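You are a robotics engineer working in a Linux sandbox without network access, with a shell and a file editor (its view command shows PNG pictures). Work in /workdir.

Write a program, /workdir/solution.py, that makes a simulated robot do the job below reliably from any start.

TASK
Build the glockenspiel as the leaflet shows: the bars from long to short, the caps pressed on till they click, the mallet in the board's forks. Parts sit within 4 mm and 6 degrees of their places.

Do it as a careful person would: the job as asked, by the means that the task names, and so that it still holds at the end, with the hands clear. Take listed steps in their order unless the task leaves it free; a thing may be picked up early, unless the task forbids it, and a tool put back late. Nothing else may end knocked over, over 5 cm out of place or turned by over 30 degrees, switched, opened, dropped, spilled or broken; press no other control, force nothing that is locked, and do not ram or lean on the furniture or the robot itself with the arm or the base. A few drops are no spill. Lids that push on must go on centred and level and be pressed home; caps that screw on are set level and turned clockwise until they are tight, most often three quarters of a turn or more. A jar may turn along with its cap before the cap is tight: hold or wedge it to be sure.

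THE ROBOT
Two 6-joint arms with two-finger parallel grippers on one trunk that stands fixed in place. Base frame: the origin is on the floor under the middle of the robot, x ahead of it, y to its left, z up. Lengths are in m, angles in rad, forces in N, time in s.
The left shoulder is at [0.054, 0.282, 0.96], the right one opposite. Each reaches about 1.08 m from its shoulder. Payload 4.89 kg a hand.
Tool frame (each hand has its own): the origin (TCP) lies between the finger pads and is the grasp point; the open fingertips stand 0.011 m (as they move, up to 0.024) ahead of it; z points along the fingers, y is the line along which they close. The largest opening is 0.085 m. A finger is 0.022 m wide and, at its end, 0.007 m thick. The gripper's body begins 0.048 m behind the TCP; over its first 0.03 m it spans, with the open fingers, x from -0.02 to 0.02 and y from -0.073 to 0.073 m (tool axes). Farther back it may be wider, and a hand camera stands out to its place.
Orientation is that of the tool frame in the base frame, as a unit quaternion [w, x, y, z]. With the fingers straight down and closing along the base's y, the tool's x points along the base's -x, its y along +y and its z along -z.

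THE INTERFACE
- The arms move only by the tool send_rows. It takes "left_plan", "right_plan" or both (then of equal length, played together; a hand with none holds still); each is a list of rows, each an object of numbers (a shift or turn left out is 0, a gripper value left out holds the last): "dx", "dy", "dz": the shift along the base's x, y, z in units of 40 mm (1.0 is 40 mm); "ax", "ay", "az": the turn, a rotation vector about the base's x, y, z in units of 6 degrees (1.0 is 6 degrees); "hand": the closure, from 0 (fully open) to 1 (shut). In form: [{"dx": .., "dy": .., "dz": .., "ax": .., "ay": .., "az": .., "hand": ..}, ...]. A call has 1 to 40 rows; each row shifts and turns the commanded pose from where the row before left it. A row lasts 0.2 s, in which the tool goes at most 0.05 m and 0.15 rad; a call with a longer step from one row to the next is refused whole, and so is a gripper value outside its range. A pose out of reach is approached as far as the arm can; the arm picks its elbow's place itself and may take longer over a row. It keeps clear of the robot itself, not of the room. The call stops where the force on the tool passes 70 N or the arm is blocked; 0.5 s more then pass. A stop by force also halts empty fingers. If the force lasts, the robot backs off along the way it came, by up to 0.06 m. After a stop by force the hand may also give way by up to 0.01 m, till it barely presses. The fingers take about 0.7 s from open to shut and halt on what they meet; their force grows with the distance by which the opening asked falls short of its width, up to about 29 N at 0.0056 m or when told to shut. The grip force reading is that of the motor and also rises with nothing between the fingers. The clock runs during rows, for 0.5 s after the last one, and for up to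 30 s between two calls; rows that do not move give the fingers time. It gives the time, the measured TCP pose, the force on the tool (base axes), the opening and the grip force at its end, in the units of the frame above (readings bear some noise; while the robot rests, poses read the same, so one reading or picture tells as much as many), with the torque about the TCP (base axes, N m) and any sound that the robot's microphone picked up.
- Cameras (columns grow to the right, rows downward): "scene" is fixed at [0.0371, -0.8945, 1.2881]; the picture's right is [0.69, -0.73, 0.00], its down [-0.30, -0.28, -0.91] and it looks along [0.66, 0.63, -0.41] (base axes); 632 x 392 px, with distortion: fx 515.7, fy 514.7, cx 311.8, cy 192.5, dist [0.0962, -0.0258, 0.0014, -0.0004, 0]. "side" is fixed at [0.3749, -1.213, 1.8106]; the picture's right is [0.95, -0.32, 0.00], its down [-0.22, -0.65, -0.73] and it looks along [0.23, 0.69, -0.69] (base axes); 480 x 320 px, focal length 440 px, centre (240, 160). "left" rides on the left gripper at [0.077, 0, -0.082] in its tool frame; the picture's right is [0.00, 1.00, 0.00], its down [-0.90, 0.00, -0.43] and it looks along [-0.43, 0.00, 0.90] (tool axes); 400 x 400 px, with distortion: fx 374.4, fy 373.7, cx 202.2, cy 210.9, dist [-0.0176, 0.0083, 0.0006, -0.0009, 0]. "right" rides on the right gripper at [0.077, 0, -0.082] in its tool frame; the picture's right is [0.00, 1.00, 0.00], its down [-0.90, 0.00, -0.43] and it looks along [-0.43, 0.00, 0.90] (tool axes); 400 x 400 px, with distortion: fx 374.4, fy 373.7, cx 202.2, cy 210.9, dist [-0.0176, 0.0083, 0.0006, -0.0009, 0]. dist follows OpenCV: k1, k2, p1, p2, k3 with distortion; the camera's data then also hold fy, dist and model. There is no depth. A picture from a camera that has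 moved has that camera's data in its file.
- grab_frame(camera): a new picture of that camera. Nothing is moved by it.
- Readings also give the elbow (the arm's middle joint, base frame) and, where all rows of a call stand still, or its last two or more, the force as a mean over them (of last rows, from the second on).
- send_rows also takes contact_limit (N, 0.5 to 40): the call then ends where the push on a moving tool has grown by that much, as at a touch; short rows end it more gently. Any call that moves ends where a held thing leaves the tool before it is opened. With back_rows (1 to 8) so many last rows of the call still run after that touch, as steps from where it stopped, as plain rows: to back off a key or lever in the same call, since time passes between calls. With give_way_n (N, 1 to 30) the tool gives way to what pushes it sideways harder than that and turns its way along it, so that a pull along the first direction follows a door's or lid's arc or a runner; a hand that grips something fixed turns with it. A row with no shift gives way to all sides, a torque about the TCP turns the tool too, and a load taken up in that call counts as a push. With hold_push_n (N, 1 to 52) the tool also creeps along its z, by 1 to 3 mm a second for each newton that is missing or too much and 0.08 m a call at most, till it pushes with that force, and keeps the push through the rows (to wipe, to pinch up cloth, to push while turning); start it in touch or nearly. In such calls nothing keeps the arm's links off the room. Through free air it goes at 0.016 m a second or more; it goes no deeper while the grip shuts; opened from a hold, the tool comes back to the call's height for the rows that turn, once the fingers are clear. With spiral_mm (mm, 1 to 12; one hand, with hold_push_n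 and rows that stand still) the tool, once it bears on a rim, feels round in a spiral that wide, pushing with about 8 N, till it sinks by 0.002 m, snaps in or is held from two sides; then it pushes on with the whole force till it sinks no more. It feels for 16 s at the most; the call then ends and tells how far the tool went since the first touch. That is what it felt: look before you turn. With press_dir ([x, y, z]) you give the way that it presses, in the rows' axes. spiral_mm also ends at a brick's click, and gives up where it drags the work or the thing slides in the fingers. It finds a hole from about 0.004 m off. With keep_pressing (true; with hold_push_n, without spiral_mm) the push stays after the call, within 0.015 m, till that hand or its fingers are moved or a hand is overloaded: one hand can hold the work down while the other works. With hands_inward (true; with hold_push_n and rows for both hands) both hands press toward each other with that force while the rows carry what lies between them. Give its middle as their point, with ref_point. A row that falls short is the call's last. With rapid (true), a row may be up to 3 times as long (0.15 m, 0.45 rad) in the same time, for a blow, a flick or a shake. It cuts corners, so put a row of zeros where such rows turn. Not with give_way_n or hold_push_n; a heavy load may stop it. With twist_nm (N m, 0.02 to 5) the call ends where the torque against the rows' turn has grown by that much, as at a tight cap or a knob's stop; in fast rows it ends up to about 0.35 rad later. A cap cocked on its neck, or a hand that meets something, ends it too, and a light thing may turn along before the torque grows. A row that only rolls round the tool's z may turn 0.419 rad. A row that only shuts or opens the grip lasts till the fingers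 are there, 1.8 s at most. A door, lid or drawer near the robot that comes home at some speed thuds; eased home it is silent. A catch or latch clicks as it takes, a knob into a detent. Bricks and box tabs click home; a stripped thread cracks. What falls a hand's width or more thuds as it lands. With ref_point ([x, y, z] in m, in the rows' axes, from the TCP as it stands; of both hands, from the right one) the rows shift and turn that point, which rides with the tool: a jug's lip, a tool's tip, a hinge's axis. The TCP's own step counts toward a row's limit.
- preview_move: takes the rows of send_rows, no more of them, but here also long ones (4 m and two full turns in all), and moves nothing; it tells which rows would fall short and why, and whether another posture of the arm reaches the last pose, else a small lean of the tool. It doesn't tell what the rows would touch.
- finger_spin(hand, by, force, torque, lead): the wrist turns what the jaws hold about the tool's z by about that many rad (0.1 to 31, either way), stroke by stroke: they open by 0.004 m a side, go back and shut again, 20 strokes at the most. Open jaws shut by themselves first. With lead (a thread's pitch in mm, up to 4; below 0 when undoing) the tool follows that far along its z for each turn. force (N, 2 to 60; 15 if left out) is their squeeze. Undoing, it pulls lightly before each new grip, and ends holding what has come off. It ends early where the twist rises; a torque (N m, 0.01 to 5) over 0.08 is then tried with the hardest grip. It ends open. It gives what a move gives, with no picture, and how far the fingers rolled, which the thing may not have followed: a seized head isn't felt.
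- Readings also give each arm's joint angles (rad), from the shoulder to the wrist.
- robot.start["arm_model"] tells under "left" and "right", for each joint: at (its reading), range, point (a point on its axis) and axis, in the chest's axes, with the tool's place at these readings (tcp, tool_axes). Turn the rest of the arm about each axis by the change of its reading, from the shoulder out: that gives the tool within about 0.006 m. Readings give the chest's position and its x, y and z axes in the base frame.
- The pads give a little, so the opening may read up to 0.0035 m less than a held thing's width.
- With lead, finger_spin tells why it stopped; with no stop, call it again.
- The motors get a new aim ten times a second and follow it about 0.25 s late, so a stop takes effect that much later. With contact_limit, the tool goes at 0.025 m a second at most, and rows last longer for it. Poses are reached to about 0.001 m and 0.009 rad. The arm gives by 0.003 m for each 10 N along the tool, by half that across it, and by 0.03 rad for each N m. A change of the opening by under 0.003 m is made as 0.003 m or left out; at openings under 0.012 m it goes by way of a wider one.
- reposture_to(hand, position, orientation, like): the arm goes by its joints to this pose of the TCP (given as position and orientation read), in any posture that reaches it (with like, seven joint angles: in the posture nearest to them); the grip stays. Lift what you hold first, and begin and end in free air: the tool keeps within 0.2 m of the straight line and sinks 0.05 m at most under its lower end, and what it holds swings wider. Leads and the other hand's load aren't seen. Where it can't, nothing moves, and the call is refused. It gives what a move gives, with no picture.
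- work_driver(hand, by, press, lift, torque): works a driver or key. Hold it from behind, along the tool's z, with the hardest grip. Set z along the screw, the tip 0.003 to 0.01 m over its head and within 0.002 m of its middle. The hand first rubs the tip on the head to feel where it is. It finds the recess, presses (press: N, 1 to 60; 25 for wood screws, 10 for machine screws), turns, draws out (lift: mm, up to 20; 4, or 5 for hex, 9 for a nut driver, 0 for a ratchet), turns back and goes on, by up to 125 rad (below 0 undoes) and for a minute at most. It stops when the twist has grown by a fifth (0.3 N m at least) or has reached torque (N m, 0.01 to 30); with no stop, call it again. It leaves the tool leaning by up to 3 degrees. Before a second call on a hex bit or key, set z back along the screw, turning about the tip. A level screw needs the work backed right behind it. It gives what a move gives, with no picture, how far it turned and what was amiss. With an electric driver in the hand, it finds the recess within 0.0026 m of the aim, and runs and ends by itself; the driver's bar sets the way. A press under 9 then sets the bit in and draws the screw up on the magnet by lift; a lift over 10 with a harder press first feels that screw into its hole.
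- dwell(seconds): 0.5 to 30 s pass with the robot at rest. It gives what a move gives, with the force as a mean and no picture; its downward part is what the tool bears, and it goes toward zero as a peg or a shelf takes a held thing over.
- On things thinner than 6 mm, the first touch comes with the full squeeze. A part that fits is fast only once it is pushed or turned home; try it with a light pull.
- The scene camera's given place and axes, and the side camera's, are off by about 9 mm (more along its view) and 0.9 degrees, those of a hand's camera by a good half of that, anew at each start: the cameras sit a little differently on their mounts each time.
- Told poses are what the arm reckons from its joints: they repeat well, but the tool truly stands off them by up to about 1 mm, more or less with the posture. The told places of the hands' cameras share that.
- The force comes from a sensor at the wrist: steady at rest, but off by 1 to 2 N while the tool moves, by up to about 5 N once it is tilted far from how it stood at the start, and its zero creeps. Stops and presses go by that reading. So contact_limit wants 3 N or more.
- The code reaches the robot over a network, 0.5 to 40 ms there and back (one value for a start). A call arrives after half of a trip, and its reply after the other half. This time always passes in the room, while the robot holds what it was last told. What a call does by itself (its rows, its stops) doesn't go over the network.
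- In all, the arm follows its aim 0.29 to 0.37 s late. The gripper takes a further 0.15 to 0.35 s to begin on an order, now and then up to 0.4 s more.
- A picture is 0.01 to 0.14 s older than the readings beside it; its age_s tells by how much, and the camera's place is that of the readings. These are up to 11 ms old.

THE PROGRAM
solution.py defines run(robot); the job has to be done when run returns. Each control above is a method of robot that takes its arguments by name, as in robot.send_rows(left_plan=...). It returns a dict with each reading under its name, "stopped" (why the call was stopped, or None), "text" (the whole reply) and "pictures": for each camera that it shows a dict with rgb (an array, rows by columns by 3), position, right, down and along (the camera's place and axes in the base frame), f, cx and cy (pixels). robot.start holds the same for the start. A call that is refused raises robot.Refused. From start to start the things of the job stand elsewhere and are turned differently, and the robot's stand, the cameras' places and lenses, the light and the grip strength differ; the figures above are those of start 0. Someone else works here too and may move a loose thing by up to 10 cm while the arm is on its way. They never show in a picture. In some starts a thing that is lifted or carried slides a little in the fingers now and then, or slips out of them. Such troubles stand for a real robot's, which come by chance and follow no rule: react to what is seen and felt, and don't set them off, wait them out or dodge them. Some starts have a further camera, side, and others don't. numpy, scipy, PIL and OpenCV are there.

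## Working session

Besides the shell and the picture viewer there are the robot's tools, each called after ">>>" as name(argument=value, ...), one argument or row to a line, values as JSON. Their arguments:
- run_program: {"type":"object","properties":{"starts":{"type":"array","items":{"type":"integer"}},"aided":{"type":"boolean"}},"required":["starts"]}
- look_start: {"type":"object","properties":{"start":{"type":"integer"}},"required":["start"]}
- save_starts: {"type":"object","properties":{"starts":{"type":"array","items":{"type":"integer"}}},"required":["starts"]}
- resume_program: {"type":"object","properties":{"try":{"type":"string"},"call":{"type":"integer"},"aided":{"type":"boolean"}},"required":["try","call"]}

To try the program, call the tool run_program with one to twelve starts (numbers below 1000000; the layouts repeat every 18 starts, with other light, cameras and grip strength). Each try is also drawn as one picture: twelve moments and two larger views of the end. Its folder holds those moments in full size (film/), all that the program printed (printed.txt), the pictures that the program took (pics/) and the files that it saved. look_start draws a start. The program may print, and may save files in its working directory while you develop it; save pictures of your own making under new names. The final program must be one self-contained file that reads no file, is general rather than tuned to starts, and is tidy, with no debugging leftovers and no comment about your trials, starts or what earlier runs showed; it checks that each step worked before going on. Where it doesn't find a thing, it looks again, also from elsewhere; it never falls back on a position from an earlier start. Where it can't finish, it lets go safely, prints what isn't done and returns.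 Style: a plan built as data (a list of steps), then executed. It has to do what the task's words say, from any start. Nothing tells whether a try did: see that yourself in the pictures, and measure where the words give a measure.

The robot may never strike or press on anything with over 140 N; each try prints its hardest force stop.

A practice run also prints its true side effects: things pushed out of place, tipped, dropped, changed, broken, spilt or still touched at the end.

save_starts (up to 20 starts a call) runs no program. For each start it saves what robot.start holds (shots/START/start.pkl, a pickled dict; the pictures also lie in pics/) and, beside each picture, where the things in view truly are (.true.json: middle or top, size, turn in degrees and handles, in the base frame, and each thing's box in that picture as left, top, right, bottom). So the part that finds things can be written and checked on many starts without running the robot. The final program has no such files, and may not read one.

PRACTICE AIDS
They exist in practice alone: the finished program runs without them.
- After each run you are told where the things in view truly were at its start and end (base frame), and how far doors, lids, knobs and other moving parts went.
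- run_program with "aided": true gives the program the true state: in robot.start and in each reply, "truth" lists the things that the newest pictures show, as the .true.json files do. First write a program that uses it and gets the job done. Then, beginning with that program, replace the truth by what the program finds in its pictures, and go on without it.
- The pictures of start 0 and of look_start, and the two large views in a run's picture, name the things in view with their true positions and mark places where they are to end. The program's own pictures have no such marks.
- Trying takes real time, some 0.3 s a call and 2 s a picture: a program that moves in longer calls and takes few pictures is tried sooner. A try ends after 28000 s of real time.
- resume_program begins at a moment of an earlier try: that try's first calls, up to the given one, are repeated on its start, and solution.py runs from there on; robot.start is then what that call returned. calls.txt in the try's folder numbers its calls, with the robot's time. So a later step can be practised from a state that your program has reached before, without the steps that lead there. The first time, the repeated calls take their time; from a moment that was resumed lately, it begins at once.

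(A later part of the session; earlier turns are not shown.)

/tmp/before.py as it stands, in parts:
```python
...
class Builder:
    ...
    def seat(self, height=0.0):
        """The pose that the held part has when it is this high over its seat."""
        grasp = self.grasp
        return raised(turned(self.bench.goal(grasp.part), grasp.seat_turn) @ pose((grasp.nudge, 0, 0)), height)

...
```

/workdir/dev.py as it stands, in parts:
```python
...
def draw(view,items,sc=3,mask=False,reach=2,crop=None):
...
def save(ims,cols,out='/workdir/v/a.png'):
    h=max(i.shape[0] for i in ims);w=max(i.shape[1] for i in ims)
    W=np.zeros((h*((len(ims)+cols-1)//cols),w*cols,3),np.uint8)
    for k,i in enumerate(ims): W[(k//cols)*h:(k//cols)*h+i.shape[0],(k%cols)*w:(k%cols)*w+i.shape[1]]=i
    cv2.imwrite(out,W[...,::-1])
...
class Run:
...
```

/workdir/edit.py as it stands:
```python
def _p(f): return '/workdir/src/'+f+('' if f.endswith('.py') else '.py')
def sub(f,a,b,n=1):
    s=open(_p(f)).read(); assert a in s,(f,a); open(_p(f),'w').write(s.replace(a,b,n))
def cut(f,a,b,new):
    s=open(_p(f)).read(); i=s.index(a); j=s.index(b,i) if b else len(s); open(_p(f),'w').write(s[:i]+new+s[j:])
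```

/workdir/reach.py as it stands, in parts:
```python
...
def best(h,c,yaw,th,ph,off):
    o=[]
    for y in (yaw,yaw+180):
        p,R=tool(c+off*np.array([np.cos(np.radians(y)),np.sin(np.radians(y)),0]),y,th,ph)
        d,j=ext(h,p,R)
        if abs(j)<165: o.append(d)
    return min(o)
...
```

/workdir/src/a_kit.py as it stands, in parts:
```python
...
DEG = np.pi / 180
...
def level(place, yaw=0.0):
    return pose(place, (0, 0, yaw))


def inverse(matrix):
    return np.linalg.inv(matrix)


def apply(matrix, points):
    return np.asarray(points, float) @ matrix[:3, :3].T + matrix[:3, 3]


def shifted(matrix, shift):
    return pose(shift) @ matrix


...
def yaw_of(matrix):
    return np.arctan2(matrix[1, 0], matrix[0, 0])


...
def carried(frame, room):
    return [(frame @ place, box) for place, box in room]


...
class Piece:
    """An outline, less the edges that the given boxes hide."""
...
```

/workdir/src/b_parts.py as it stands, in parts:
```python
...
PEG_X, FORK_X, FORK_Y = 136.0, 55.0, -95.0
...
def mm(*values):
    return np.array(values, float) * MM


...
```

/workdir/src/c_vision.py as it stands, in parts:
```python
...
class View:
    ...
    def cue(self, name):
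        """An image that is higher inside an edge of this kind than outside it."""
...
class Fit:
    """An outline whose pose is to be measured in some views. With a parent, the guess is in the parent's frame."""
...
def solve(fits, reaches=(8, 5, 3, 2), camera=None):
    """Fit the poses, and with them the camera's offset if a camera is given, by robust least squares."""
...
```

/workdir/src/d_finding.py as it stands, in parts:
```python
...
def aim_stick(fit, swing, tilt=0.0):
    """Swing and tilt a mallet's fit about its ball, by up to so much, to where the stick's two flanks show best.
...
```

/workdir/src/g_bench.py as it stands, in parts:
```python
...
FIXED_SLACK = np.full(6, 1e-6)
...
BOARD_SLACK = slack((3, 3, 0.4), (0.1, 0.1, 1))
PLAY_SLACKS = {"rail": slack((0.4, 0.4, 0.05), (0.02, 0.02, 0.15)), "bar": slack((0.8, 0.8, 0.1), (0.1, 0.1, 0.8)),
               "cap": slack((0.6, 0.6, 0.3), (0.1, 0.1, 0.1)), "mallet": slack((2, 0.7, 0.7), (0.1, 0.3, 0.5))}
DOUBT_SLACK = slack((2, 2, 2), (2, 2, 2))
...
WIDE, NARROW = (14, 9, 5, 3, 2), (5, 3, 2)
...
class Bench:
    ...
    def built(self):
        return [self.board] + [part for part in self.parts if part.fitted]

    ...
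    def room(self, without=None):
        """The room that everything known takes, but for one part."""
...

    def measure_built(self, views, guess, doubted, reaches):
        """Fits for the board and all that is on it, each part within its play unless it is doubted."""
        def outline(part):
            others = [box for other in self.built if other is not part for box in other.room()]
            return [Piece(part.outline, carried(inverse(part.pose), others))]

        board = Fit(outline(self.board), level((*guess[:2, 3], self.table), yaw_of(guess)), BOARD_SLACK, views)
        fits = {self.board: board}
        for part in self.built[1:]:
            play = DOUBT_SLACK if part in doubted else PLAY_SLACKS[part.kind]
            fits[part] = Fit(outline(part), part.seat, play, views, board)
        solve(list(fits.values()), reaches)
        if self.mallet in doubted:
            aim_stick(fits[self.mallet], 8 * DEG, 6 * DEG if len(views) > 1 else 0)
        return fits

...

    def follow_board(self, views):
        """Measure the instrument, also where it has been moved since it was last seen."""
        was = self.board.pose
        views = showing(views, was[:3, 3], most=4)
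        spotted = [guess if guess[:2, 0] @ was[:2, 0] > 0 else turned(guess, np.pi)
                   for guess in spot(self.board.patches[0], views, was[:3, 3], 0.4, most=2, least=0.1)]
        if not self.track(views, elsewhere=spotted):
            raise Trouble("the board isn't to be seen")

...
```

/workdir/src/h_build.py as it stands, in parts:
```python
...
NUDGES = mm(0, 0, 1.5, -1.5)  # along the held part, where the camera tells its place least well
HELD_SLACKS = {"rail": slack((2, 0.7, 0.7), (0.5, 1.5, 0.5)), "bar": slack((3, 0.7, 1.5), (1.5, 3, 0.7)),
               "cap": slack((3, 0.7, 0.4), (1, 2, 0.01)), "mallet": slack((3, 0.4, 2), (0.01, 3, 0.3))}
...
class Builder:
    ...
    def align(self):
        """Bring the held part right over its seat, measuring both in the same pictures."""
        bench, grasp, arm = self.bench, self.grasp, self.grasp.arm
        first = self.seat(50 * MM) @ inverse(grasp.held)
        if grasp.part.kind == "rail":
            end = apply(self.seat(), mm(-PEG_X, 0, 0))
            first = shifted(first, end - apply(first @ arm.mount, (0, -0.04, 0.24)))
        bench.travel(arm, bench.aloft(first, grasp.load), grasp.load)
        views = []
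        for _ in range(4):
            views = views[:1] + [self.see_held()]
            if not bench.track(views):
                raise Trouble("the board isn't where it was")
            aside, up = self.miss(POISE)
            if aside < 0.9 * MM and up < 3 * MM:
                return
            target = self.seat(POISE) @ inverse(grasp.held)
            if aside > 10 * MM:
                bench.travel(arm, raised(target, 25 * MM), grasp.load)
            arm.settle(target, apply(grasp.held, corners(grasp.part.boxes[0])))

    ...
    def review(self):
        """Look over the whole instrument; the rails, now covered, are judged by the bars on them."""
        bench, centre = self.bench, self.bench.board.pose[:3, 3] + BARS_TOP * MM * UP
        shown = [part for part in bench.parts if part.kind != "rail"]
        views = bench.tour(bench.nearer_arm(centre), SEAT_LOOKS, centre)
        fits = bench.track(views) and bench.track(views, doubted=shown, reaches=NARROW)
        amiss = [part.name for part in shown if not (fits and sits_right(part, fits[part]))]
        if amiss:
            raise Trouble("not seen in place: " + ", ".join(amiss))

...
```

View /workdir/v/a.png

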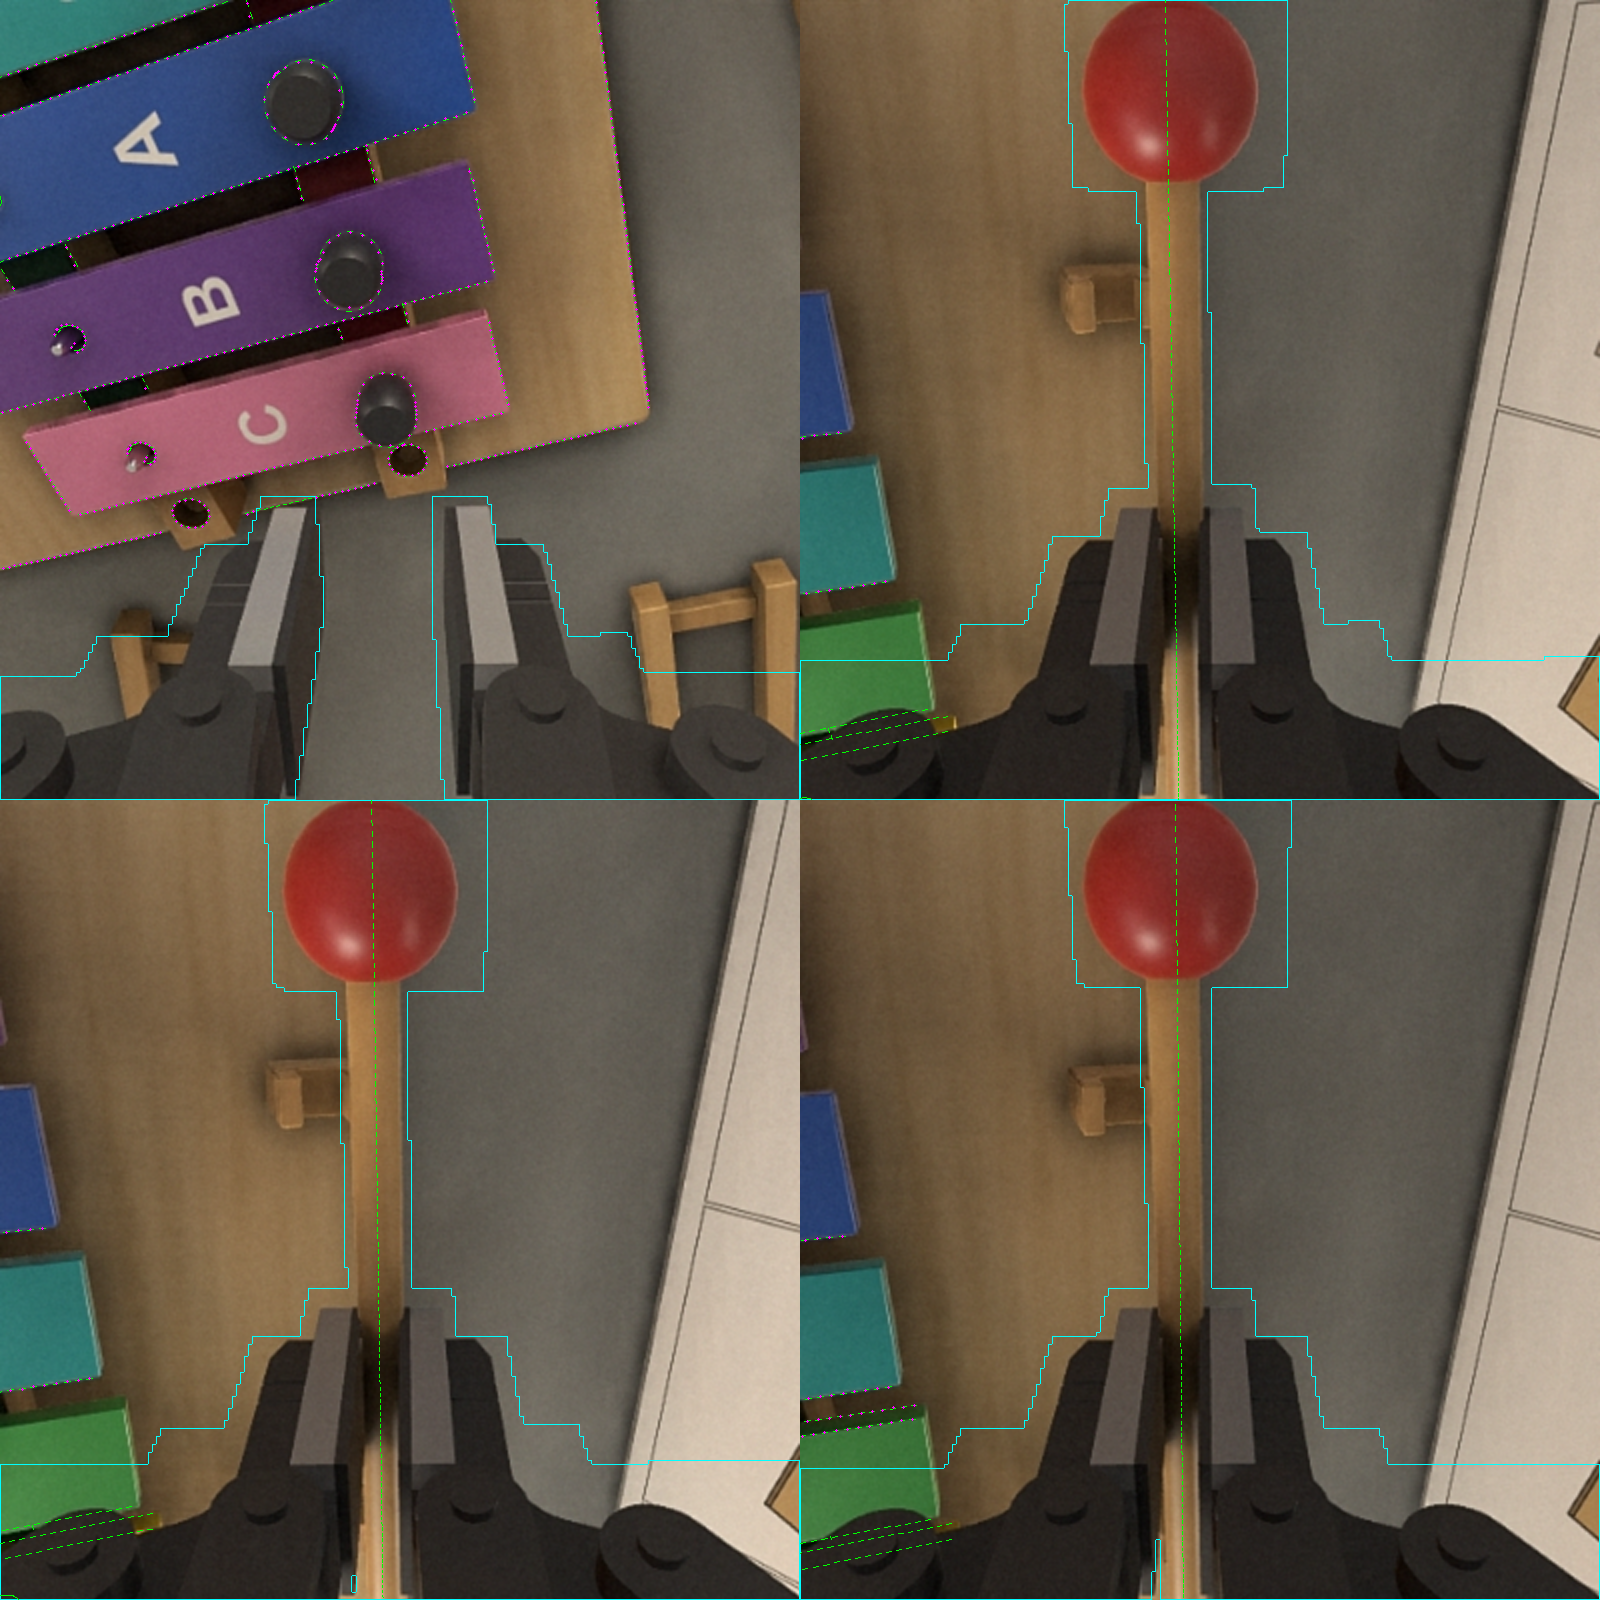

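```bash
cd /workdir && python3 - <<'E'
from edit import *
cut('g_bench','    def measure_built(','    def follow_board(','''    def measure_built(self, views, guess, doubted):
        """Fits for the board and all that is on it: first as one rigid thing, then each part within its play."""
        def outline(part):
            others = [box for other in self.built if other is not part for box in other.room()]
            return [Piece(part.outline, carried(inverse(part.pose), others))]

        board = Fit(outline(self.board), level((*guess[:2, 3], self.table), yaw_of(guess)), BOARD_SLACK, views)
        fits = {part: Fit(outline(part), part.seat, FIXED_SLACK, views, board) for part in self.built[1:]}
        solve([board, *fits.values()], WIDE[:3])
        for part, fit in fits.items():
            fit.slack = DOUBT_SLACK if part in doubted else PLAY_SLACKS[part.kind]
        solve([board, *fits.values()], NARROW)
        if self.mallet in doubted:
            aim_stick(fits[self.mallet], 8 * DEG, 6 * DEG if len(views) > 1 else 0)
        return {self.board: board, **fits}

    def track(self, views, doubted=(), elsewhere=()):
        """Measure the instrument where it was, or at the one of some other poses that the views bear out best.

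        Gives each part's fit, or None if the views don't show it there.
        """
        def support(fits):
            sure = [fit for part, fit in fits.items() if part not in doubted]
            return sum(fit.found for fit in sure) / max(33, sum(fit.visible for fit in sure))

        fits = max((self.measure_built(views, guess, doubted) for guess in (self.board.pose, *elsewhere)), key=support)
        if support(fits) < 0.6:
            return None
        for part, fit in fits.items():
            part.pose = fit.pose
        return fits

''')
sub('h_build','fits = bench.track(views) and bench.track(views, doubted=shown, reaches=NARROW)','fits = bench.track(views, doubted=shown)')
sub('h_build','''        if grasp.part.kind == "rail":
            end = apply(self.seat(), mm(-PEG_X, 0, 0))
            first = shifted(first, end - apply(first @ arm.mount, (0, -0.04, 0.24)))
''','''        if grasp.part.kind in FIRST_SIGHTS:
            aim = apply(self.seat(), FIRST_SIGHTS[grasp.part.kind])
            first = shifted(first, aim - apply(first @ arm.mount, (0, -0.04, 0.24)))
''')
sub('h_build','''HELD_SLACKS =''','''# Where, from its seat, the camera first looks for a part over whose seat little of the instrument shows.
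FIRST_SIGHTS = {"rail": mm(-PEG_X, 0, 0), "mallet": mm(60, 45, 0)}
HELD_SLACKS =''')
E
d=$(ls -d runs/037_start131*); cat $d/printed.txt | head; awk '/STEP fit the red rail/,/STEP clear/' $d/log.txt | grep -v "candidates" | cut -c1-170 | awk '!/travel/ || /left the|STOP|force/' | head -90
```

```text
Trying to fit the red rail: it slipped out of the fingers.
Trying to fit the red rail: it slipped out of the fingers.
Trying to fit the red rail: the red rail won't go on.
Trying to fit the red rail: it slipped out of the fingers.
Not done: fit the red rail; fit the green rail; fit the red bar; fit the orange bar; fit the yellow bar; fit the green bar; fit the teal bar; fit the blue bar; fit the purple bar; fit the pink bar; fit the red bar's cap; press the red bar's cap home; fit the orange bar's cap; press the orange bar's cap home; fit the yellow bar's cap; press the yellow bar's cap home; fit the green bar's cap; press the green bar's cap home; fit the teal bar's cap; press the teal bar's cap home; fit the blue bar's cap; press the blue bar's cap home; fit the purple bar's cap; press the purple bar's cap home; fit the pink bar's cap; press the pink bar's cap home; fit the mallet; check the instrument
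STEP fit the red rail after #57
plan red rail (742.7 -313.0 719.1|y-0.4 t0.1) right lean 5 cant -0 x -1 open 32 turns 0 180 0.1s
  fit confirm red rail [60] (742.5 -313.5 720.1|y-0.3 t0.0) d (-0.16 -0.54 0.27|0.00 -0.04 0.03) sup 0.96 n276
   #61 grab r n1  t115 [ 740.2 -314.2  782. ] F [-0.7, -0.6, 0.1] w31.9   
   #62 grab r n1 {'contact_limit': 5.0} t117 [ 741.9 -313.8  751.7] F [-0.2, -0.3, 0.1] w31.9   
   #63 grab r n1  t118 [ 742.  -313.8  751.8] F [0.3, -0.5, 0.1] w16.0   
  fit see_held red rail [64] (742.3 -313.2 720.6|y-0.1 t0.3) d (-0.25 0.28 0.43|0.27 0.05 0.24) sup 0.98 n128
  fit see_held red rail [64] (742.4 -313.2 720.5|y-0.1 t0.3) d (-0.18 0.28 0.37|0.26 0.05 0.24) sup 0.98 n129
   #65 travel r n4  t120 [ 741.7 -313.6  813.5] F [-0.6, -0.2, 0.9] w0.0 the held thing left the tool;   
TROUBLE #65 it slipped out of the fingers
  track 1 [82, 80, 84, 90] (789.0 -94.3 718.7|y-95.9 t0.2) d (0.09 -0.04 0.03|-0.05 0.15 -0.01) sup 0.99
  track 1 [82, 80, 84, 90] (789.0 -94.3 718.7|y-95.9 t0.2) d (4.06 0.38 0.04|-0.05 0.15 0.06) sup 0.99
  track 1 [82, 80, 84, 90] (518.1 -61.6 718.7|y-98.8 t0.0) d (1.29 -10.82 0.01|0.00 -0.00 1.20) sup 0.38
plan red rail (743.5 -311.4 719.1|y0.9 t0.0) right lean 5 cant -0 x -1 open 32 turns 0 180 0.1s
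  fit confirm red rail [93] (743.3 -312.0 720.1|y0.9 t0.0) d (-0.21 -0.63 0.25|0.01 -0.05 0.01) sup 0.95 n277
   #94 grab r n1  t179 [ 742.6 -312.3  782.7] F [-1.1, 0.1, 0.9] w31.5   
   #95 grab r n1 {'contact_limit': 5.0} t181 [ 741.8 -312.4  751.3] F [0.3, -0.5, 0.4] w31.5   
   #96 grab r n1  t182 [ 741.8 -312.4  751.4] F [-0.2, -0.3, 0.4] w16.0   
  fit see_held red rail [97] (743.1 -311.8 720.6|y1.0 t0.3) d (-0.25 0.22 0.48|0.27 -0.01 0.10) sup 0.99 n126
  fit see_held red rail [97] (743.1 -311.8 720.6|y1.0 t0.3) d (-0.24 0.21 0.47|0.24 -0.01 0.10) sup 0.99 n127
  fit see_held red rail [100] (822.7 -234.7 849.3|y80.6 t0.4) d (0.85 0.08 0.43|0.13 0.24 0.12) sup 1.00 n125
  fit see_held red rail [100] (822.7 -234.7 849.3|y80.6 t0.4) d (0.86 0.08 0.42|0.15 0.25 0.12) sup 1.00 n125
  track 1 [100] (790.2 -90.0 719.9|y-96.0 t0.0) d (-4.35 0.80 0.03|-0.00 -0.01 -0.05) sup 0.80
   #102 settle r n2  t192 [845.1 -98.  782.5] F [-0.7, 0.0, -0.1] w16.0   
  fit see_held red rail [103] (845.2 -95.9 751.9|y80.6 t0.3) d (-0.10 -0.20 -0.21|-0.07 -0.32 -0.08) sup 1.00 n127
  fit see_held red rail [103] (845.2 -95.9 751.9|y80.6 t0.3) d (-0.10 -0.20 -0.20|-0.08 -0.33 -0.08) sup 1.00 n127
  track 1 [100, 103] (790.3 -90.0 720.1|y-96.0 t0.0) d (0.01 0.03 0.19|0.02 -0.01 0.01) sup 0.90
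   #104 lower r n1 {'contact_limit': 5.0} t193 [845.7 -98.  776.1] F [-0.8, -0.5, 0.7] w16.0 the force on the tool changed   
  fit see_held red rail [105] (845.4 -95.6 745.7|y80.6 t0.2) d (0.22 0.45 0.17|-0.04 0.04 0.01) sup 0.98 n124
  fit see_held red rail [105] (845.4 -95.6 745.7|y80.6 t0.2) d (0.23 0.45 0.16|-0.05 0.06 0.01) sup 0.98 n124
  fit see_held red rail [108] (822.9 -230.9 852.1|y80.6 t0.2) d (-0.23 0.18 0.14|0.22 0.34 0.01) sup 1.00 n125
  fit see_held red rail [108] (822.9 -230.9 852.1|y80.6 t0.2) d (-0.23 0.18 0.13|0.22 0.34 0.01) sup 1.00 n125
  track 1 [108] (789.6 -90.1 720.0|y-95.9 t0.0) d (0.09 -0.69 0.09|-0.01 0.00 0.11) sup 0.84
   #110 settle r n2  t200 [845.  -98.2 781.2] F [-0.6, -0.6, 0.2] w16.0   
   #111 settle r n4  t202 [845.  -98.5 781.7] F [-0.4, -0.2, 0.1] w16.0   
   #112 settle r n4  t203 [845.3 -97.9 782.1] F [-1.0, -0.1, -0.2] w16.0   
   #113 settle r n4  t205 [844.8 -97.9 781.9] F [-0.4, -0.3, 0.0] w16.0   
  fit see_held red rail [114] (844.6 -95.4 751.4|y81.0 t0.3) d (0.24 -0.23 -0.25|-0.08 -0.26 0.14) sup 1.00 n125
  fit see_held red rail [114] (844.6 -95.4 751.4|y81.0 t0.3) d (0.24 -0.23 -0.25|-0.08 -0.26 0.14) sup 1.00 n125
  track 1 [108, 114] (789.9 -90.2 720.3|y-96.0 t0.0) d (0.14 0.34 0.38|0.03 -0.01 -0.12) sup 0.91
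   #115 settle r n1  t206 [844.8 -97.8 781.8] F [-0.5, -0.1, 0.5] w16.0   
   #116 settle r n4  t207 [845.8 -98.8 782.6] F [-0.7, -0.1, -0.4] w16.0   
   #117 settle r n4  t209 [844.8 -98.2 782.1] F [-0.2, -0.4, -0.1] w16.0   
  fit see_held red rail [118] (844.8 -95.8 751.7|y80.7 t0.2) d (0.03 -0.21 0.07|-0.10 0.01 -0.02) sup 1.00 n125
  fit see_held red rail [118] (844.8 -95.8 751.7|y80.7 t0.2) d (0.03 -0.21 0.08|-0.10 0.01 -0.02) sup 1.00 n125
  track 1 [108, 118] (790.3 -90.3 720.3|y-96.0 t0.0) d (0.02 0.43 0.39|0.03 -0.01 -0.03) sup 0.91
   #119 lower r n1 {'contact_limit': 5.0} t210 [844.8 -98.2 776.4] F [-0.9, -0.1, 1.5] w16.0 the force on the tool changed   
  fit see_held red rail [120] (844.5 -95.7 745.7|y80.7 t0.3) d (0.10 0.30 -0.21|-0.00 -0.06 -0.02) sup 1.00 n126
  fit see_held red rail [120] (844.5 -95.7 745.7|y80.7 t0.3) d (0.10 0.30 -0.21|0.00 -0.07 -0.02) sup 1.00 n126
  fit see_held red rail [123] (822.8 -230.0 852.3|y80.7 t0.7) d (-0.65 -0.38 0.46|0.21 0.34 0.02) sup 1.00 n125
  fit see_held red rail [123] (822.8 -230.0 852.3|y80.7 t0.7) d (-0.64 -0.38 0.45|0.23 0.34 0.02) sup 1.00 n125
  track 1 [123] (789.9 -90.1 720.0|y-95.8 t0.0) d (-0.11 -0.45 0.13|-0.01 0.00 0.18) sup 0.84
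   #124 travel r n9  t216 [844.6 -95.8 808.1] F [-0.9, -0.2, 1.2] w0.0 the held thing left the tool;   
TROUBLE #124 it slipped out of the fingers
  track 2 [125] (790.4 -86.6 720.1|y-95.9 t0.0) d (-3.59 0.12 0.20|0.01 -0.01 -0.05) sup 0.98
  seated red rail [125] (-1.55 -0.76 4.83|-0.47 -4.86 -0.11) sup 0.96 n112
  track 2 [125, 127, 129, 131] (789.7 -93.9 719.8|y-95.9 t0.1) d (7.33 0.09 -0.08|-0.02 -0.07 -0.05) sup 0.86
  seated red rail [125, 127, 129, 131] (-9.85 -1.19 7.03|-0.43 -3.54 -0.14) sup 0.80 n845
  track 1 [148, 146, 150, 156] (789.0 -94.1 718.8|y-96.0 t0.2) d (0.33 -0.70 0.11|-0.08 0.13 -0.02) sup 0.95
  track 1 [148, 146, 150, 156] (789.0 -94.1 718.8|y-96.0 t0.2) d (3.89 3.69 0.11|-0.08 0.13 0.05) sup 0.95
  track 1 [148, 146, 150, 156] (519.1 -55.4 718.7|y-98.8 t0.0) d (-1.30 -6.93 0.09|0.01 -0.00 1.22) sup 0.35
plan red rail (839.7 -120.5 738.7|y80.4 t3.7) right lean 5 cant -0 x -1 open 32 turns 0 180 0.1s
  fit confirm red rail [159] (839.9 -121.2 738.9|y80.6 t3.7) d (-0.72 -0.31 0.09|0.00 -0.04 0.22) sup 0.98 n243
   #160 grab r n1  t282 [ 840.4 -121.   801.1] F [-0.9, 0.1, 1.3] w31.5   
   #161 grab r n1 {'contact_limit': 5.0} t284 [ 840.4 -120.2  770.8] F [-0.6, 0.5, 0.6] w31.5   
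   #162 grab r n1  t285 [ 840.3 -120.2  770.9] F [-0.7, 0.5, 1.1] w16.0   
  fit see_held red rail [163] (839.3 -120.8 738.7|y80.7 t3.4) d (0.35 0.65 -0.17|-0.08 -0.27 0.03) sup 0.98 n129
  fit see_held red rail [163] (839.3 -120.8 738.7|y80.7 t3.4) d (0.35 0.65 -0.18|-0.08 -0.25 0.03) sup 0.98 n128
  fit see_held red rail [166] (821.8 -234.9 848.5|y80.4 t0.4) d (-0.43 -0.06 0.23|0.06 0.34 0.08) sup 1.00 n131
  fit see_held red rail [166] (821.8 -234.9 848.5|y80.4 t0.4) d (-0.42 -0.06 0.23|0.07 0.33 0.08) sup 1.00 n131
  track 1 [166] (789.9 -89.7 720.0|y-95.9 t0.0) d (-4.47 0.50 0.10|-0.01 -0.00 0.05) sup 0.86
   #168 settle r n2  t292 [845.1 -96.8 783.5] F [-0.9, 0.1, -0.1] w16.0   
   #169 settle r n4  t294 [845.2 -96.5 784.2] F [-1.0, -0.1, -0.3] w16.0   
  fit see_held red rail [170] (844.9 -95.3 752.3|y80.9 t0.2) d (0.23 -0.11 0.04|-0.12 -0.35 0.02) sup 0.98 n129
  fit see_held red rail [170] (844.9 -95.3 752.3|y80.9 t0.2) d (0.22 -0.12 0.04|-0.13 -0.36 0.02) sup 0.98 n129
  track 1 [166, 170] (790.1 -89.8 720.2|y-96.0 t0.0) d (0.06 0.24 0.33|0.02 -0.01 -0.07) sup 0.92
   #171 lower r n1 {'contact_limit': 5.0} t295 [845.3 -96.6 777.7] F [-0.6, 0.4, 1.1] w16.0 the force on the tool changed   
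  fit see_held red rail [172] (845.1 -95.3 745.7|y80.9 t0.2) d (0.08 -0.04 -0.07|0.07 0.17 0.08) sup 0.98 n131
  fit see_held red rail [172] (845.1 -95.3 745.7|y80.9 t0.2) d (0.08 -0.04 -0.06|0.07 0.13 0.08) sup 0.98 n131
  fit see_held red rail [175] (822.2 -230.6 851.0|y80.5 t0.5) d (-0.36 0.04 0.36|0.12 0.23 0.06) sup 1.00 n129
  fit see_held red rail [175] (822.2 -230.6 851.0|y80.5 t0.6) d (-0.38 0.05 0.36|0.15 0.28 0.06) sup 0.99 n128
  track 1 [175] (789.8 -89.9 720.0|y-95.8 t0.0) d (0.10 -0.31 0.12|-0.01 0.00 0.15) sup 0.84
   #177 settle r n2  t302 [845.5 -96.7 783.3] F [-1.1, 0.1, 0.0] w16.0   
   #178 settle r n4  t304 [845.6 -96.9 783.1] F [-0.2, -0.1, 0.5] w16.0   
   #179 settle r n4  t305 [845.3 -96.4 782.5] F [-0.5, -0.1, -0.4] w16.0   
  fit see_held red rail [180] (844.5 -95.0 750.9|y80.8 t0.2) d (0.40 0.41 0.02|-0.13 -0.28 -0.10) sup 0.98 n121
  fit see_held red rail [180] (844.5 -95.0 750.9|y80.8 t0.2) d (0.41 0.40 0.01|-0.13 -0.28 -0.10) sup 0.98 n121
  track 1 [175, 180] (790.0 -90.0 720.1|y-95.9 t0.0) d (0.08 0.21 0.24|0.00 0.01 -0.11) sup 0.91
   #181 settle r n1  t306 [845.3 -96.3 783.5] F [-0.7, 0.4, -0.8] w16.0   
   #182 settle r n4  t308 [846.2 -97.  783.9] F [-1.3, -0.1, -0.1] w16.0   
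```

```bash
cd /workdir && cat src/f_grasps.py src/f_turning.py
```

```text
# ---------------------------------------------------------------- choosing a grasp

LEANS = np.arange(-15, 46, 5) * DEG
CANTS = np.array([0, -6, 6, -12, 12, -17, 17, -22, 22]) * DEG
SPARES = mm(16, 9)
RELEASE_SPARE = 7 * MM
# A bar is let go this far over its seat, since the fingers are as thick as the gap to the next bar.
DROPS = {"rail": 0.0, "bar": 7.5 * MM, "cap": 0.0, "mallet": 0.5 * MM}


@dataclass
class Grasp:
    """`held` is the part's pose in the tool frame; the turns say which of its like sides is taken and seated.

    With a `path` of tool poses, the part isn't seated but laid down along it.
    """
    part: Part
    arm: Arm
    held: np.ndarray
    width: float
    opening: float
    pick_turn: float = 0.0
    seat_turn: float = 0.0
    nudge: float = 0.0
    path: list = None

    @property
    def load(self):
        return self.part.room(self.held)

    @property
    def pose(self):
        """The held part's pose in the base frame."""
        return self.arm.tool @ self.held


def grip_pose(hold, lean, cant, offset, facing, floor):
    """The tool's pose in a part's frame: the covered piece of the pads centred on it, the tips over the floor."""
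    tool = stance(facing, lean, cant)
    pad = apply(tool, [(x, 0, tip_reach(hold.width) - back) for x in np.linspace(-PAD_HALF, PAD_HALF, 12)
                       for back in np.linspace(0, PAD_LENGTH, 39)])
    lowest = min(apply(tool, corners(box))[:, 2].min() for box in finger_boxes(hold.width + SPARES[-1]))
    height = max(hold.low - hold.width / 4 * abs(np.sin(cant)) - pad[:, 2].min(), floor + 1.2 * MM - lowest)
    covered = pad[pad[:, 2] + height < max(hold.high, pad[:, 2].min() + height + MM)].mean(0)
    return shifted(tool, (offset - covered[0], -covered[1], height))


def over(tool, height, load=()):
    """The tool pose, raised as far as needed to have the hand and its load at this height or above."""
    lowest = min(apply(frame, corners(box))[:, 2].min() for frame, box in carried(tool, hand_room(0) + list(load)))
    return raised(tool, max(0, height - lowest))


def crowding(tool, opening, room):
    """A cost for how near the hand comes to things; infinite if it would touch one."""
    gap = gaps(carried(tool, hand_room(opening)), room).min(0)
    return np.inf if gap.min() < 0.3 * MM else 12 * np.sum(ramp(-gap, -6 * MM, 0) ** 2)


def pinches(tool, width, room):
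    """Tells whether the fingers, shutting to this width, would take hold of something in the room."""
    jaws = np.array([(-PAD_HALF, PAD_HALF), (-width / 2 - 4 * MM, width / 2 + 4 * MM), (0, tip_reach(width))])
    return gaps([(tool, jaws)], room).min() < 0


def strain(arm, tool):
    """A cost for how awkward a pose is for the arm; infinite if it is out of reach."""
    above = raised(tool, 30 * MM)
    if not arm.reaches(above):
        return np.inf
    stretch, roll = arm.posture(above)
    near_limit = max(ramp(stretch, 0.77, MOST_STRETCH), ramp(-stretch, -0.23, -LEAST_STRETCH))
    return 60 * near_limit ** 2 + 10 * stretch + 4 * roll ** 2


def best_turn(arm, frame, turns, grip, openings, room):
    """Cost, turn and opening with which the arm gets best at a part that lies at this pose."""
    tools = [turned(frame, turn) @ grip for turn in turns]
    options = [(strain(arm, tool) + 5 * rank, turn, opening, tool)
               for turn, tool in zip(turns, tools) for rank, opening in enumerate(openings)]
    best = np.inf, None, None
    for cost, turn, opening, tool in sorted(options, key=lambda option: option[0]):
        if cost < best[0]:
            best = min(best, (cost + crowding(tool, opening, room), turn, opening), key=lambda option: option[0])
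    return best


def ways_to_hold(part):
    """The ways to hold the part, the plainest first: cost, whether it is shallow, and lean, cant, offset, facing."""
    hold, thin = part.hold, part.kind in ("bar", "mallet")
    cants, depths = (CANTS, (False, True)) if thin else (CANTS[:1], (False,))
    facings = {np.pi: 0, 0.0: 20} if part.kind == "mallet" else {0.0: 0}  # the camera is best on the ball's side
    liked_lean, offset_cost = (15, 0.7) if part.kind == "bar" else (5, 0.2)
    ways = []
    for shallow, lean, cant, offset, facing in product(depths, LEANS, cants, hold.offsets, facings):
        slant = abs(lean / DEG - liked_lean)
        cost = 0.5 * slant + 0.03 * slant ** 2 + 3 * abs(cant) / DEG + offset_cost * abs(offset - hold.offsets[0]) / MM
        ways.append((cost + facings[facing] + 50 * shallow, shallow, (lean, cant, offset, facing)))
    return sorted(ways)


def plan_grasp(part, goal, arms, room):
    """The easiest grasp by which one arm can take the part and bring it to the goal; None if there is none."""
    hold = part.hold
    best_cost, best = np.inf, None
    for (cost, shallow, way), arm in product(ways_to_hold(part), arms):
        if cost >= best_cost:
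            break
        grip = grip_pose(hold, *way, floor=part.boxes[0][2, 0] if shallow else arm.table - part.pose[2, 3])
        if min(gaps([(grip, box) for box in BODY_BOXES], part.room(np.eye(4))).flat) < 2 * MM:
            continue
        seat_cost, seat_turn, _ = best_turn(arm, raised(goal, DROPS[part.kind]), hold.turns, grip,
                                            [hold.width + RELEASE_SPARE], room)
        if cost + seat_cost < best_cost:
            turns = [turn for turn in hold.turns if not pinches(turned(part.pose, turn) @ grip, hold.width, room)]
            pick_cost, pick_turn, opening = best_turn(arm, part.pose, turns, grip, hold.width + SPARES, room)
            if cost + seat_cost + pick_cost < best_cost:
                best_cost = cost + seat_cost + pick_cost
                best = Grasp(part, arm, inverse(grip), hold.width, opening, pick_turn, seat_turn)
    return best


def plan_press(top, arms, room):
    """An arm, and the pose in which its shut fingertips bear on this point: if need be, with their rim."""
    leans = sorted(LEANS, key=lambda lean: (lean < 0, abs(lean)))
    yaws = np.array([0, 30, -30, 60, -60, 90, -90]) * DEG
    for aside, yaw, lean, arm in product(mm(0, -6, 6, -10, 10), yaws, leans, arms):
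        tool = stance(arm.bearing(top) + yaw, lean)
        tool = shifted(tool, top - apply(tool, (0.8 * PAD_HALF * np.sign(lean), aside, tip_reach(0))))
        if strain(arm, tool) < 25 + 4 * yaw ** 2 and crowding(raised(tool, 3 * MM), 0, room) < np.inf:
            return arm, tool
    raise Trouble("no hand gets at the cap's top")


# ---------------------------------------------------------------- turning a part that lies wrong
# It is taken at one lean of the tool and laid down at another; the difference turns it. Each pair of leans
# has its cost. Like leans only move it, to where the arm gets at it better.

CAP_LEANS = [(-55, 35, 0), (35, -55, 5), (-45, 35, 10), (-40, 35, 20), (30, -45, 25),
             (0, 0, 200), (15, 15, 200), (30, 15, 200), (30, 30, 200)]
RAIL_LEANS = [(8, -65, 0), (0, -68, 15), (0, 0, 200)]
BAR_LEANS = [(25, -75, 5), (35, -65, 0), (-35, 65, 10), (-45, 55, 10)]
# The piece of the table that has to be free for it, ahead and to the sides of the tool.
CLEARINGS = {"cap": mm((-20, 20), (-20, 20), (0, 20)), "rail": mm((-15, 15), (-152, 152), (0, 30)),
             "bar": mm((-110, 100), (-20, 20), (0, 30))}


@dataclass
class Turning:
    """Its cost, the width between the pads, the tool's pose at the part, and its path in a clearing's frame."""
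    cost: float
    width: float
    pick: np.ndarray
    path: list


def with_point_at(tool, point, place):
    """The tool, shifted to have a point of its own frame at this place."""
    return shifted(tool, place - apply(tool, point))


def touching_down(tool, load, x=0.0):
    """The tool, shifted to have the lowest edge of a box that it holds on the ground, at this x."""
    frame, box = load
    points = apply(tool @ frame, corners(box))
    return shifted(tool, (x, 0, -MM) - points[points[:, 2].argsort()[:2]].mean(0))


def cap_turnings(cap):
    """A cap is turned by about a quarter turn toward upright."""
    middle, top = apply(cap.pose, CAP_MIDDLE), cap.pose[:3, 2]
    along = np.arctan2(top[1], top[0])
    for first, second, cost in CAP_LEANS:
        lean, aside = first * DEG, first / 55 * 5 * MM
        depth = (5.3 * MM - (PAD_HALF - abs(aside)) * abs(np.sin(lean))) / np.cos(lean)
        point = (aside, 0, tip_reach(cap.hold.width) - depth)
        drop = over(with_point_at(stance(0, second * DEG), point, CAP_MIDDLE), 1.5 * MM)
        for turn in np.arange(12) * 30 * DEG if top[2] < -0.9 or first == second else HALF_TURNS:
            pick = with_point_at(stance(along + turn, lean), point, middle)
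            if (drop @ inverse(pick) @ cap.pose)[2, 2] > top[2] - 0.3:
                yield Turning(cost + 100 * abs(np.sin(2 * turn)) * np.hypot(*top[:2]), cap.hold.width, pick, [drop])


def rail_turnings(rail):
    """A rail on its side is taken by two of its pins, and turned so far that it settles upright."""
    ground = rail.pose @ inverse(ON_ITS_SIDE)
    pins = Hold((PIN_XS[1] - PIN_XS[0] + 4) * MM, 0, 16 * MM)
    for (first, second, cost), pair, side in product(RAIL_LEANS, (0, -1, 1, -2, 2), (1, -1)):
        grip = grip_pose(pins, first * DEG, 0, 0, side * np.pi / 2, 0)
        front = apply(grip, [(x, 0, tip_reach(pins.width)) for x in (-PAD_HALF, PAD_HALF)])[:, 1].max()
        pick = ground @ shifted(grip, (pair * BAR_PITCH * MM, -1.3 * MM - front, 0))
        drop = touching_down(stance(0, second * DEG), rail.room(inverse(pick) @ rail.pose)[0])
        if side == 1 or first == second:
            yield Turning(cost + 15 * abs(pair), pins.width, pick, [over(drop, 1.5 * MM)])


def bar_turnings(bar):
    """A bar is taken by one end and set on the other, leaning over; it then swivels between the pads till it lies."""
    half = bar.boxes[0][0, 1]
    for (first, second, cost), turn in product(BAR_LEANS, HALF_TURNS):
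        way, reach = np.sign(first), 2 * half - 15 * MM
        pivot = np.array([way * (half - reach), 0, BAR_TOP / 2 * MM])
        grip = grip_pose(bar.hold, first * DEG, 0, pivot[0], 0, 0)
        pick, point = turned(bar.pose, turn) @ grip, apply(inverse(grip), pivot)
        touch = touching_down(stance(0, second * DEG), bar.room(inverse(grip))[0], -way * 0.1)
        foot = apply(touch, point) * (1, 1, 0)
        path = [with_point_at(stance(0, second * DEG * (1 - share)), point,
                              foot + reach * np.array([way * np.sin(share * np.pi / 2), 0, np.cos(share * np.pi / 2)]))
                for share in np.arange(1, 7) / 6]
        yield Turning(cost, bar.hold.width, pick, [touch] + [over(tool, 3 * MM) for tool in path])
    for (cost, shallow, way), turn in product(ways_to_hold(bar), HALF_TURNS):
        if shallow:
            grip = grip_pose(bar.hold, *way, floor=0)
            yield Turning(200 + cost, bar.hold.width, turned(bar.pose, turn) @ grip, [raised(grip, MM)])


def plan_turning(part, clearings, arms, room):
    """The easiest grasp that turns the part in one of the clearings (cost and frame); None if there is none."""
    turnings = {"cap": cap_turnings, "rail": rail_turnings, "bar": bar_turnings}[part.kind](part)
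    best_cost, best = np.inf, None
    for turning, arm, spare in product(sorted(turnings, key=lambda turning: turning.cost), arms, SPARES):
        opening, held = turning.width + spare, inverse(turning.pick) @ part.pose
        cost = turning.cost + strain(arm, turning.pick) + (SPARES[0] - spare) / MM
        if cost >= best_cost or (cost := cost + crowding(turning.pick, opening, room)) >= best_cost:
            continue
        top = (turning.path[-1] @ held)[:3, 2]
        for more, frame in clearings:
            path = [frame @ tool for tool in turning.path]
            total = cost + more + 40 * (np.hypot(*top[:2]) + frame[:3, :3] @ top @ heading(arm.bearing(frame[:3, 3])))
            if total < best_cost and (total := total + max(strain(arm, path[end]) for end in (0, -1))) < best_cost:
                total += max(crowding(tool, turning.width + RELEASE_SPARE, room) for tool in path)
                if total < best_cost:
                    best_cost, best = total, Grasp(part, arm, held, turning.width, opening, path=path)
    return best


def way_out(middle, room):
    """The level shift that takes a hemmed-in cap farthest from what stands round it."""
    def freedom(shift):
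        way = [(level(middle + share * shift), mm((-5, 5), (-5, 5), (0, 5))) for share in (0.15, 0.3, 0.6, 1)]
        return np.clip(gaps(way, around).min(1), -20 * MM, 15 * MM) @ (4, 3, 2, 1)

    around = [(frame, box) for frame, box in room if apply(frame, corners(box))[:, 2].max() > middle[2] - 4 * MM]
    return max((32 * MM * heading(yaw) for yaw in np.arange(24) * 15 * DEG), key=freedom)
```

```bash
cd /workdir && cat > t60.py <<'E'
from dev import *
r=Run('037_start131')
ims=[]
for n in (100,103):
    f=r.fit(n,'track')
    v=f.views[-1]; print(n)
    ims.append(draw(v,[(f.outline,f.pose)]+f.kids,sc=2,mask=True))
f=r.fit(100,'track'); v=f.views[-1]
ims.append(draw(v,[(f.outline,f.guess)]+f.kids,sc=2,mask=True,reach=14))
c=v.cue('warm'); c=np.uint8(np.clip((c+0.5)/3,0,1)*255)
ims.append(cv2.resize(np.dstack([c]*3),None,fx=2,fy=2))
save(ims,2)
E
python3 t60.py
```

```text
100
103
```

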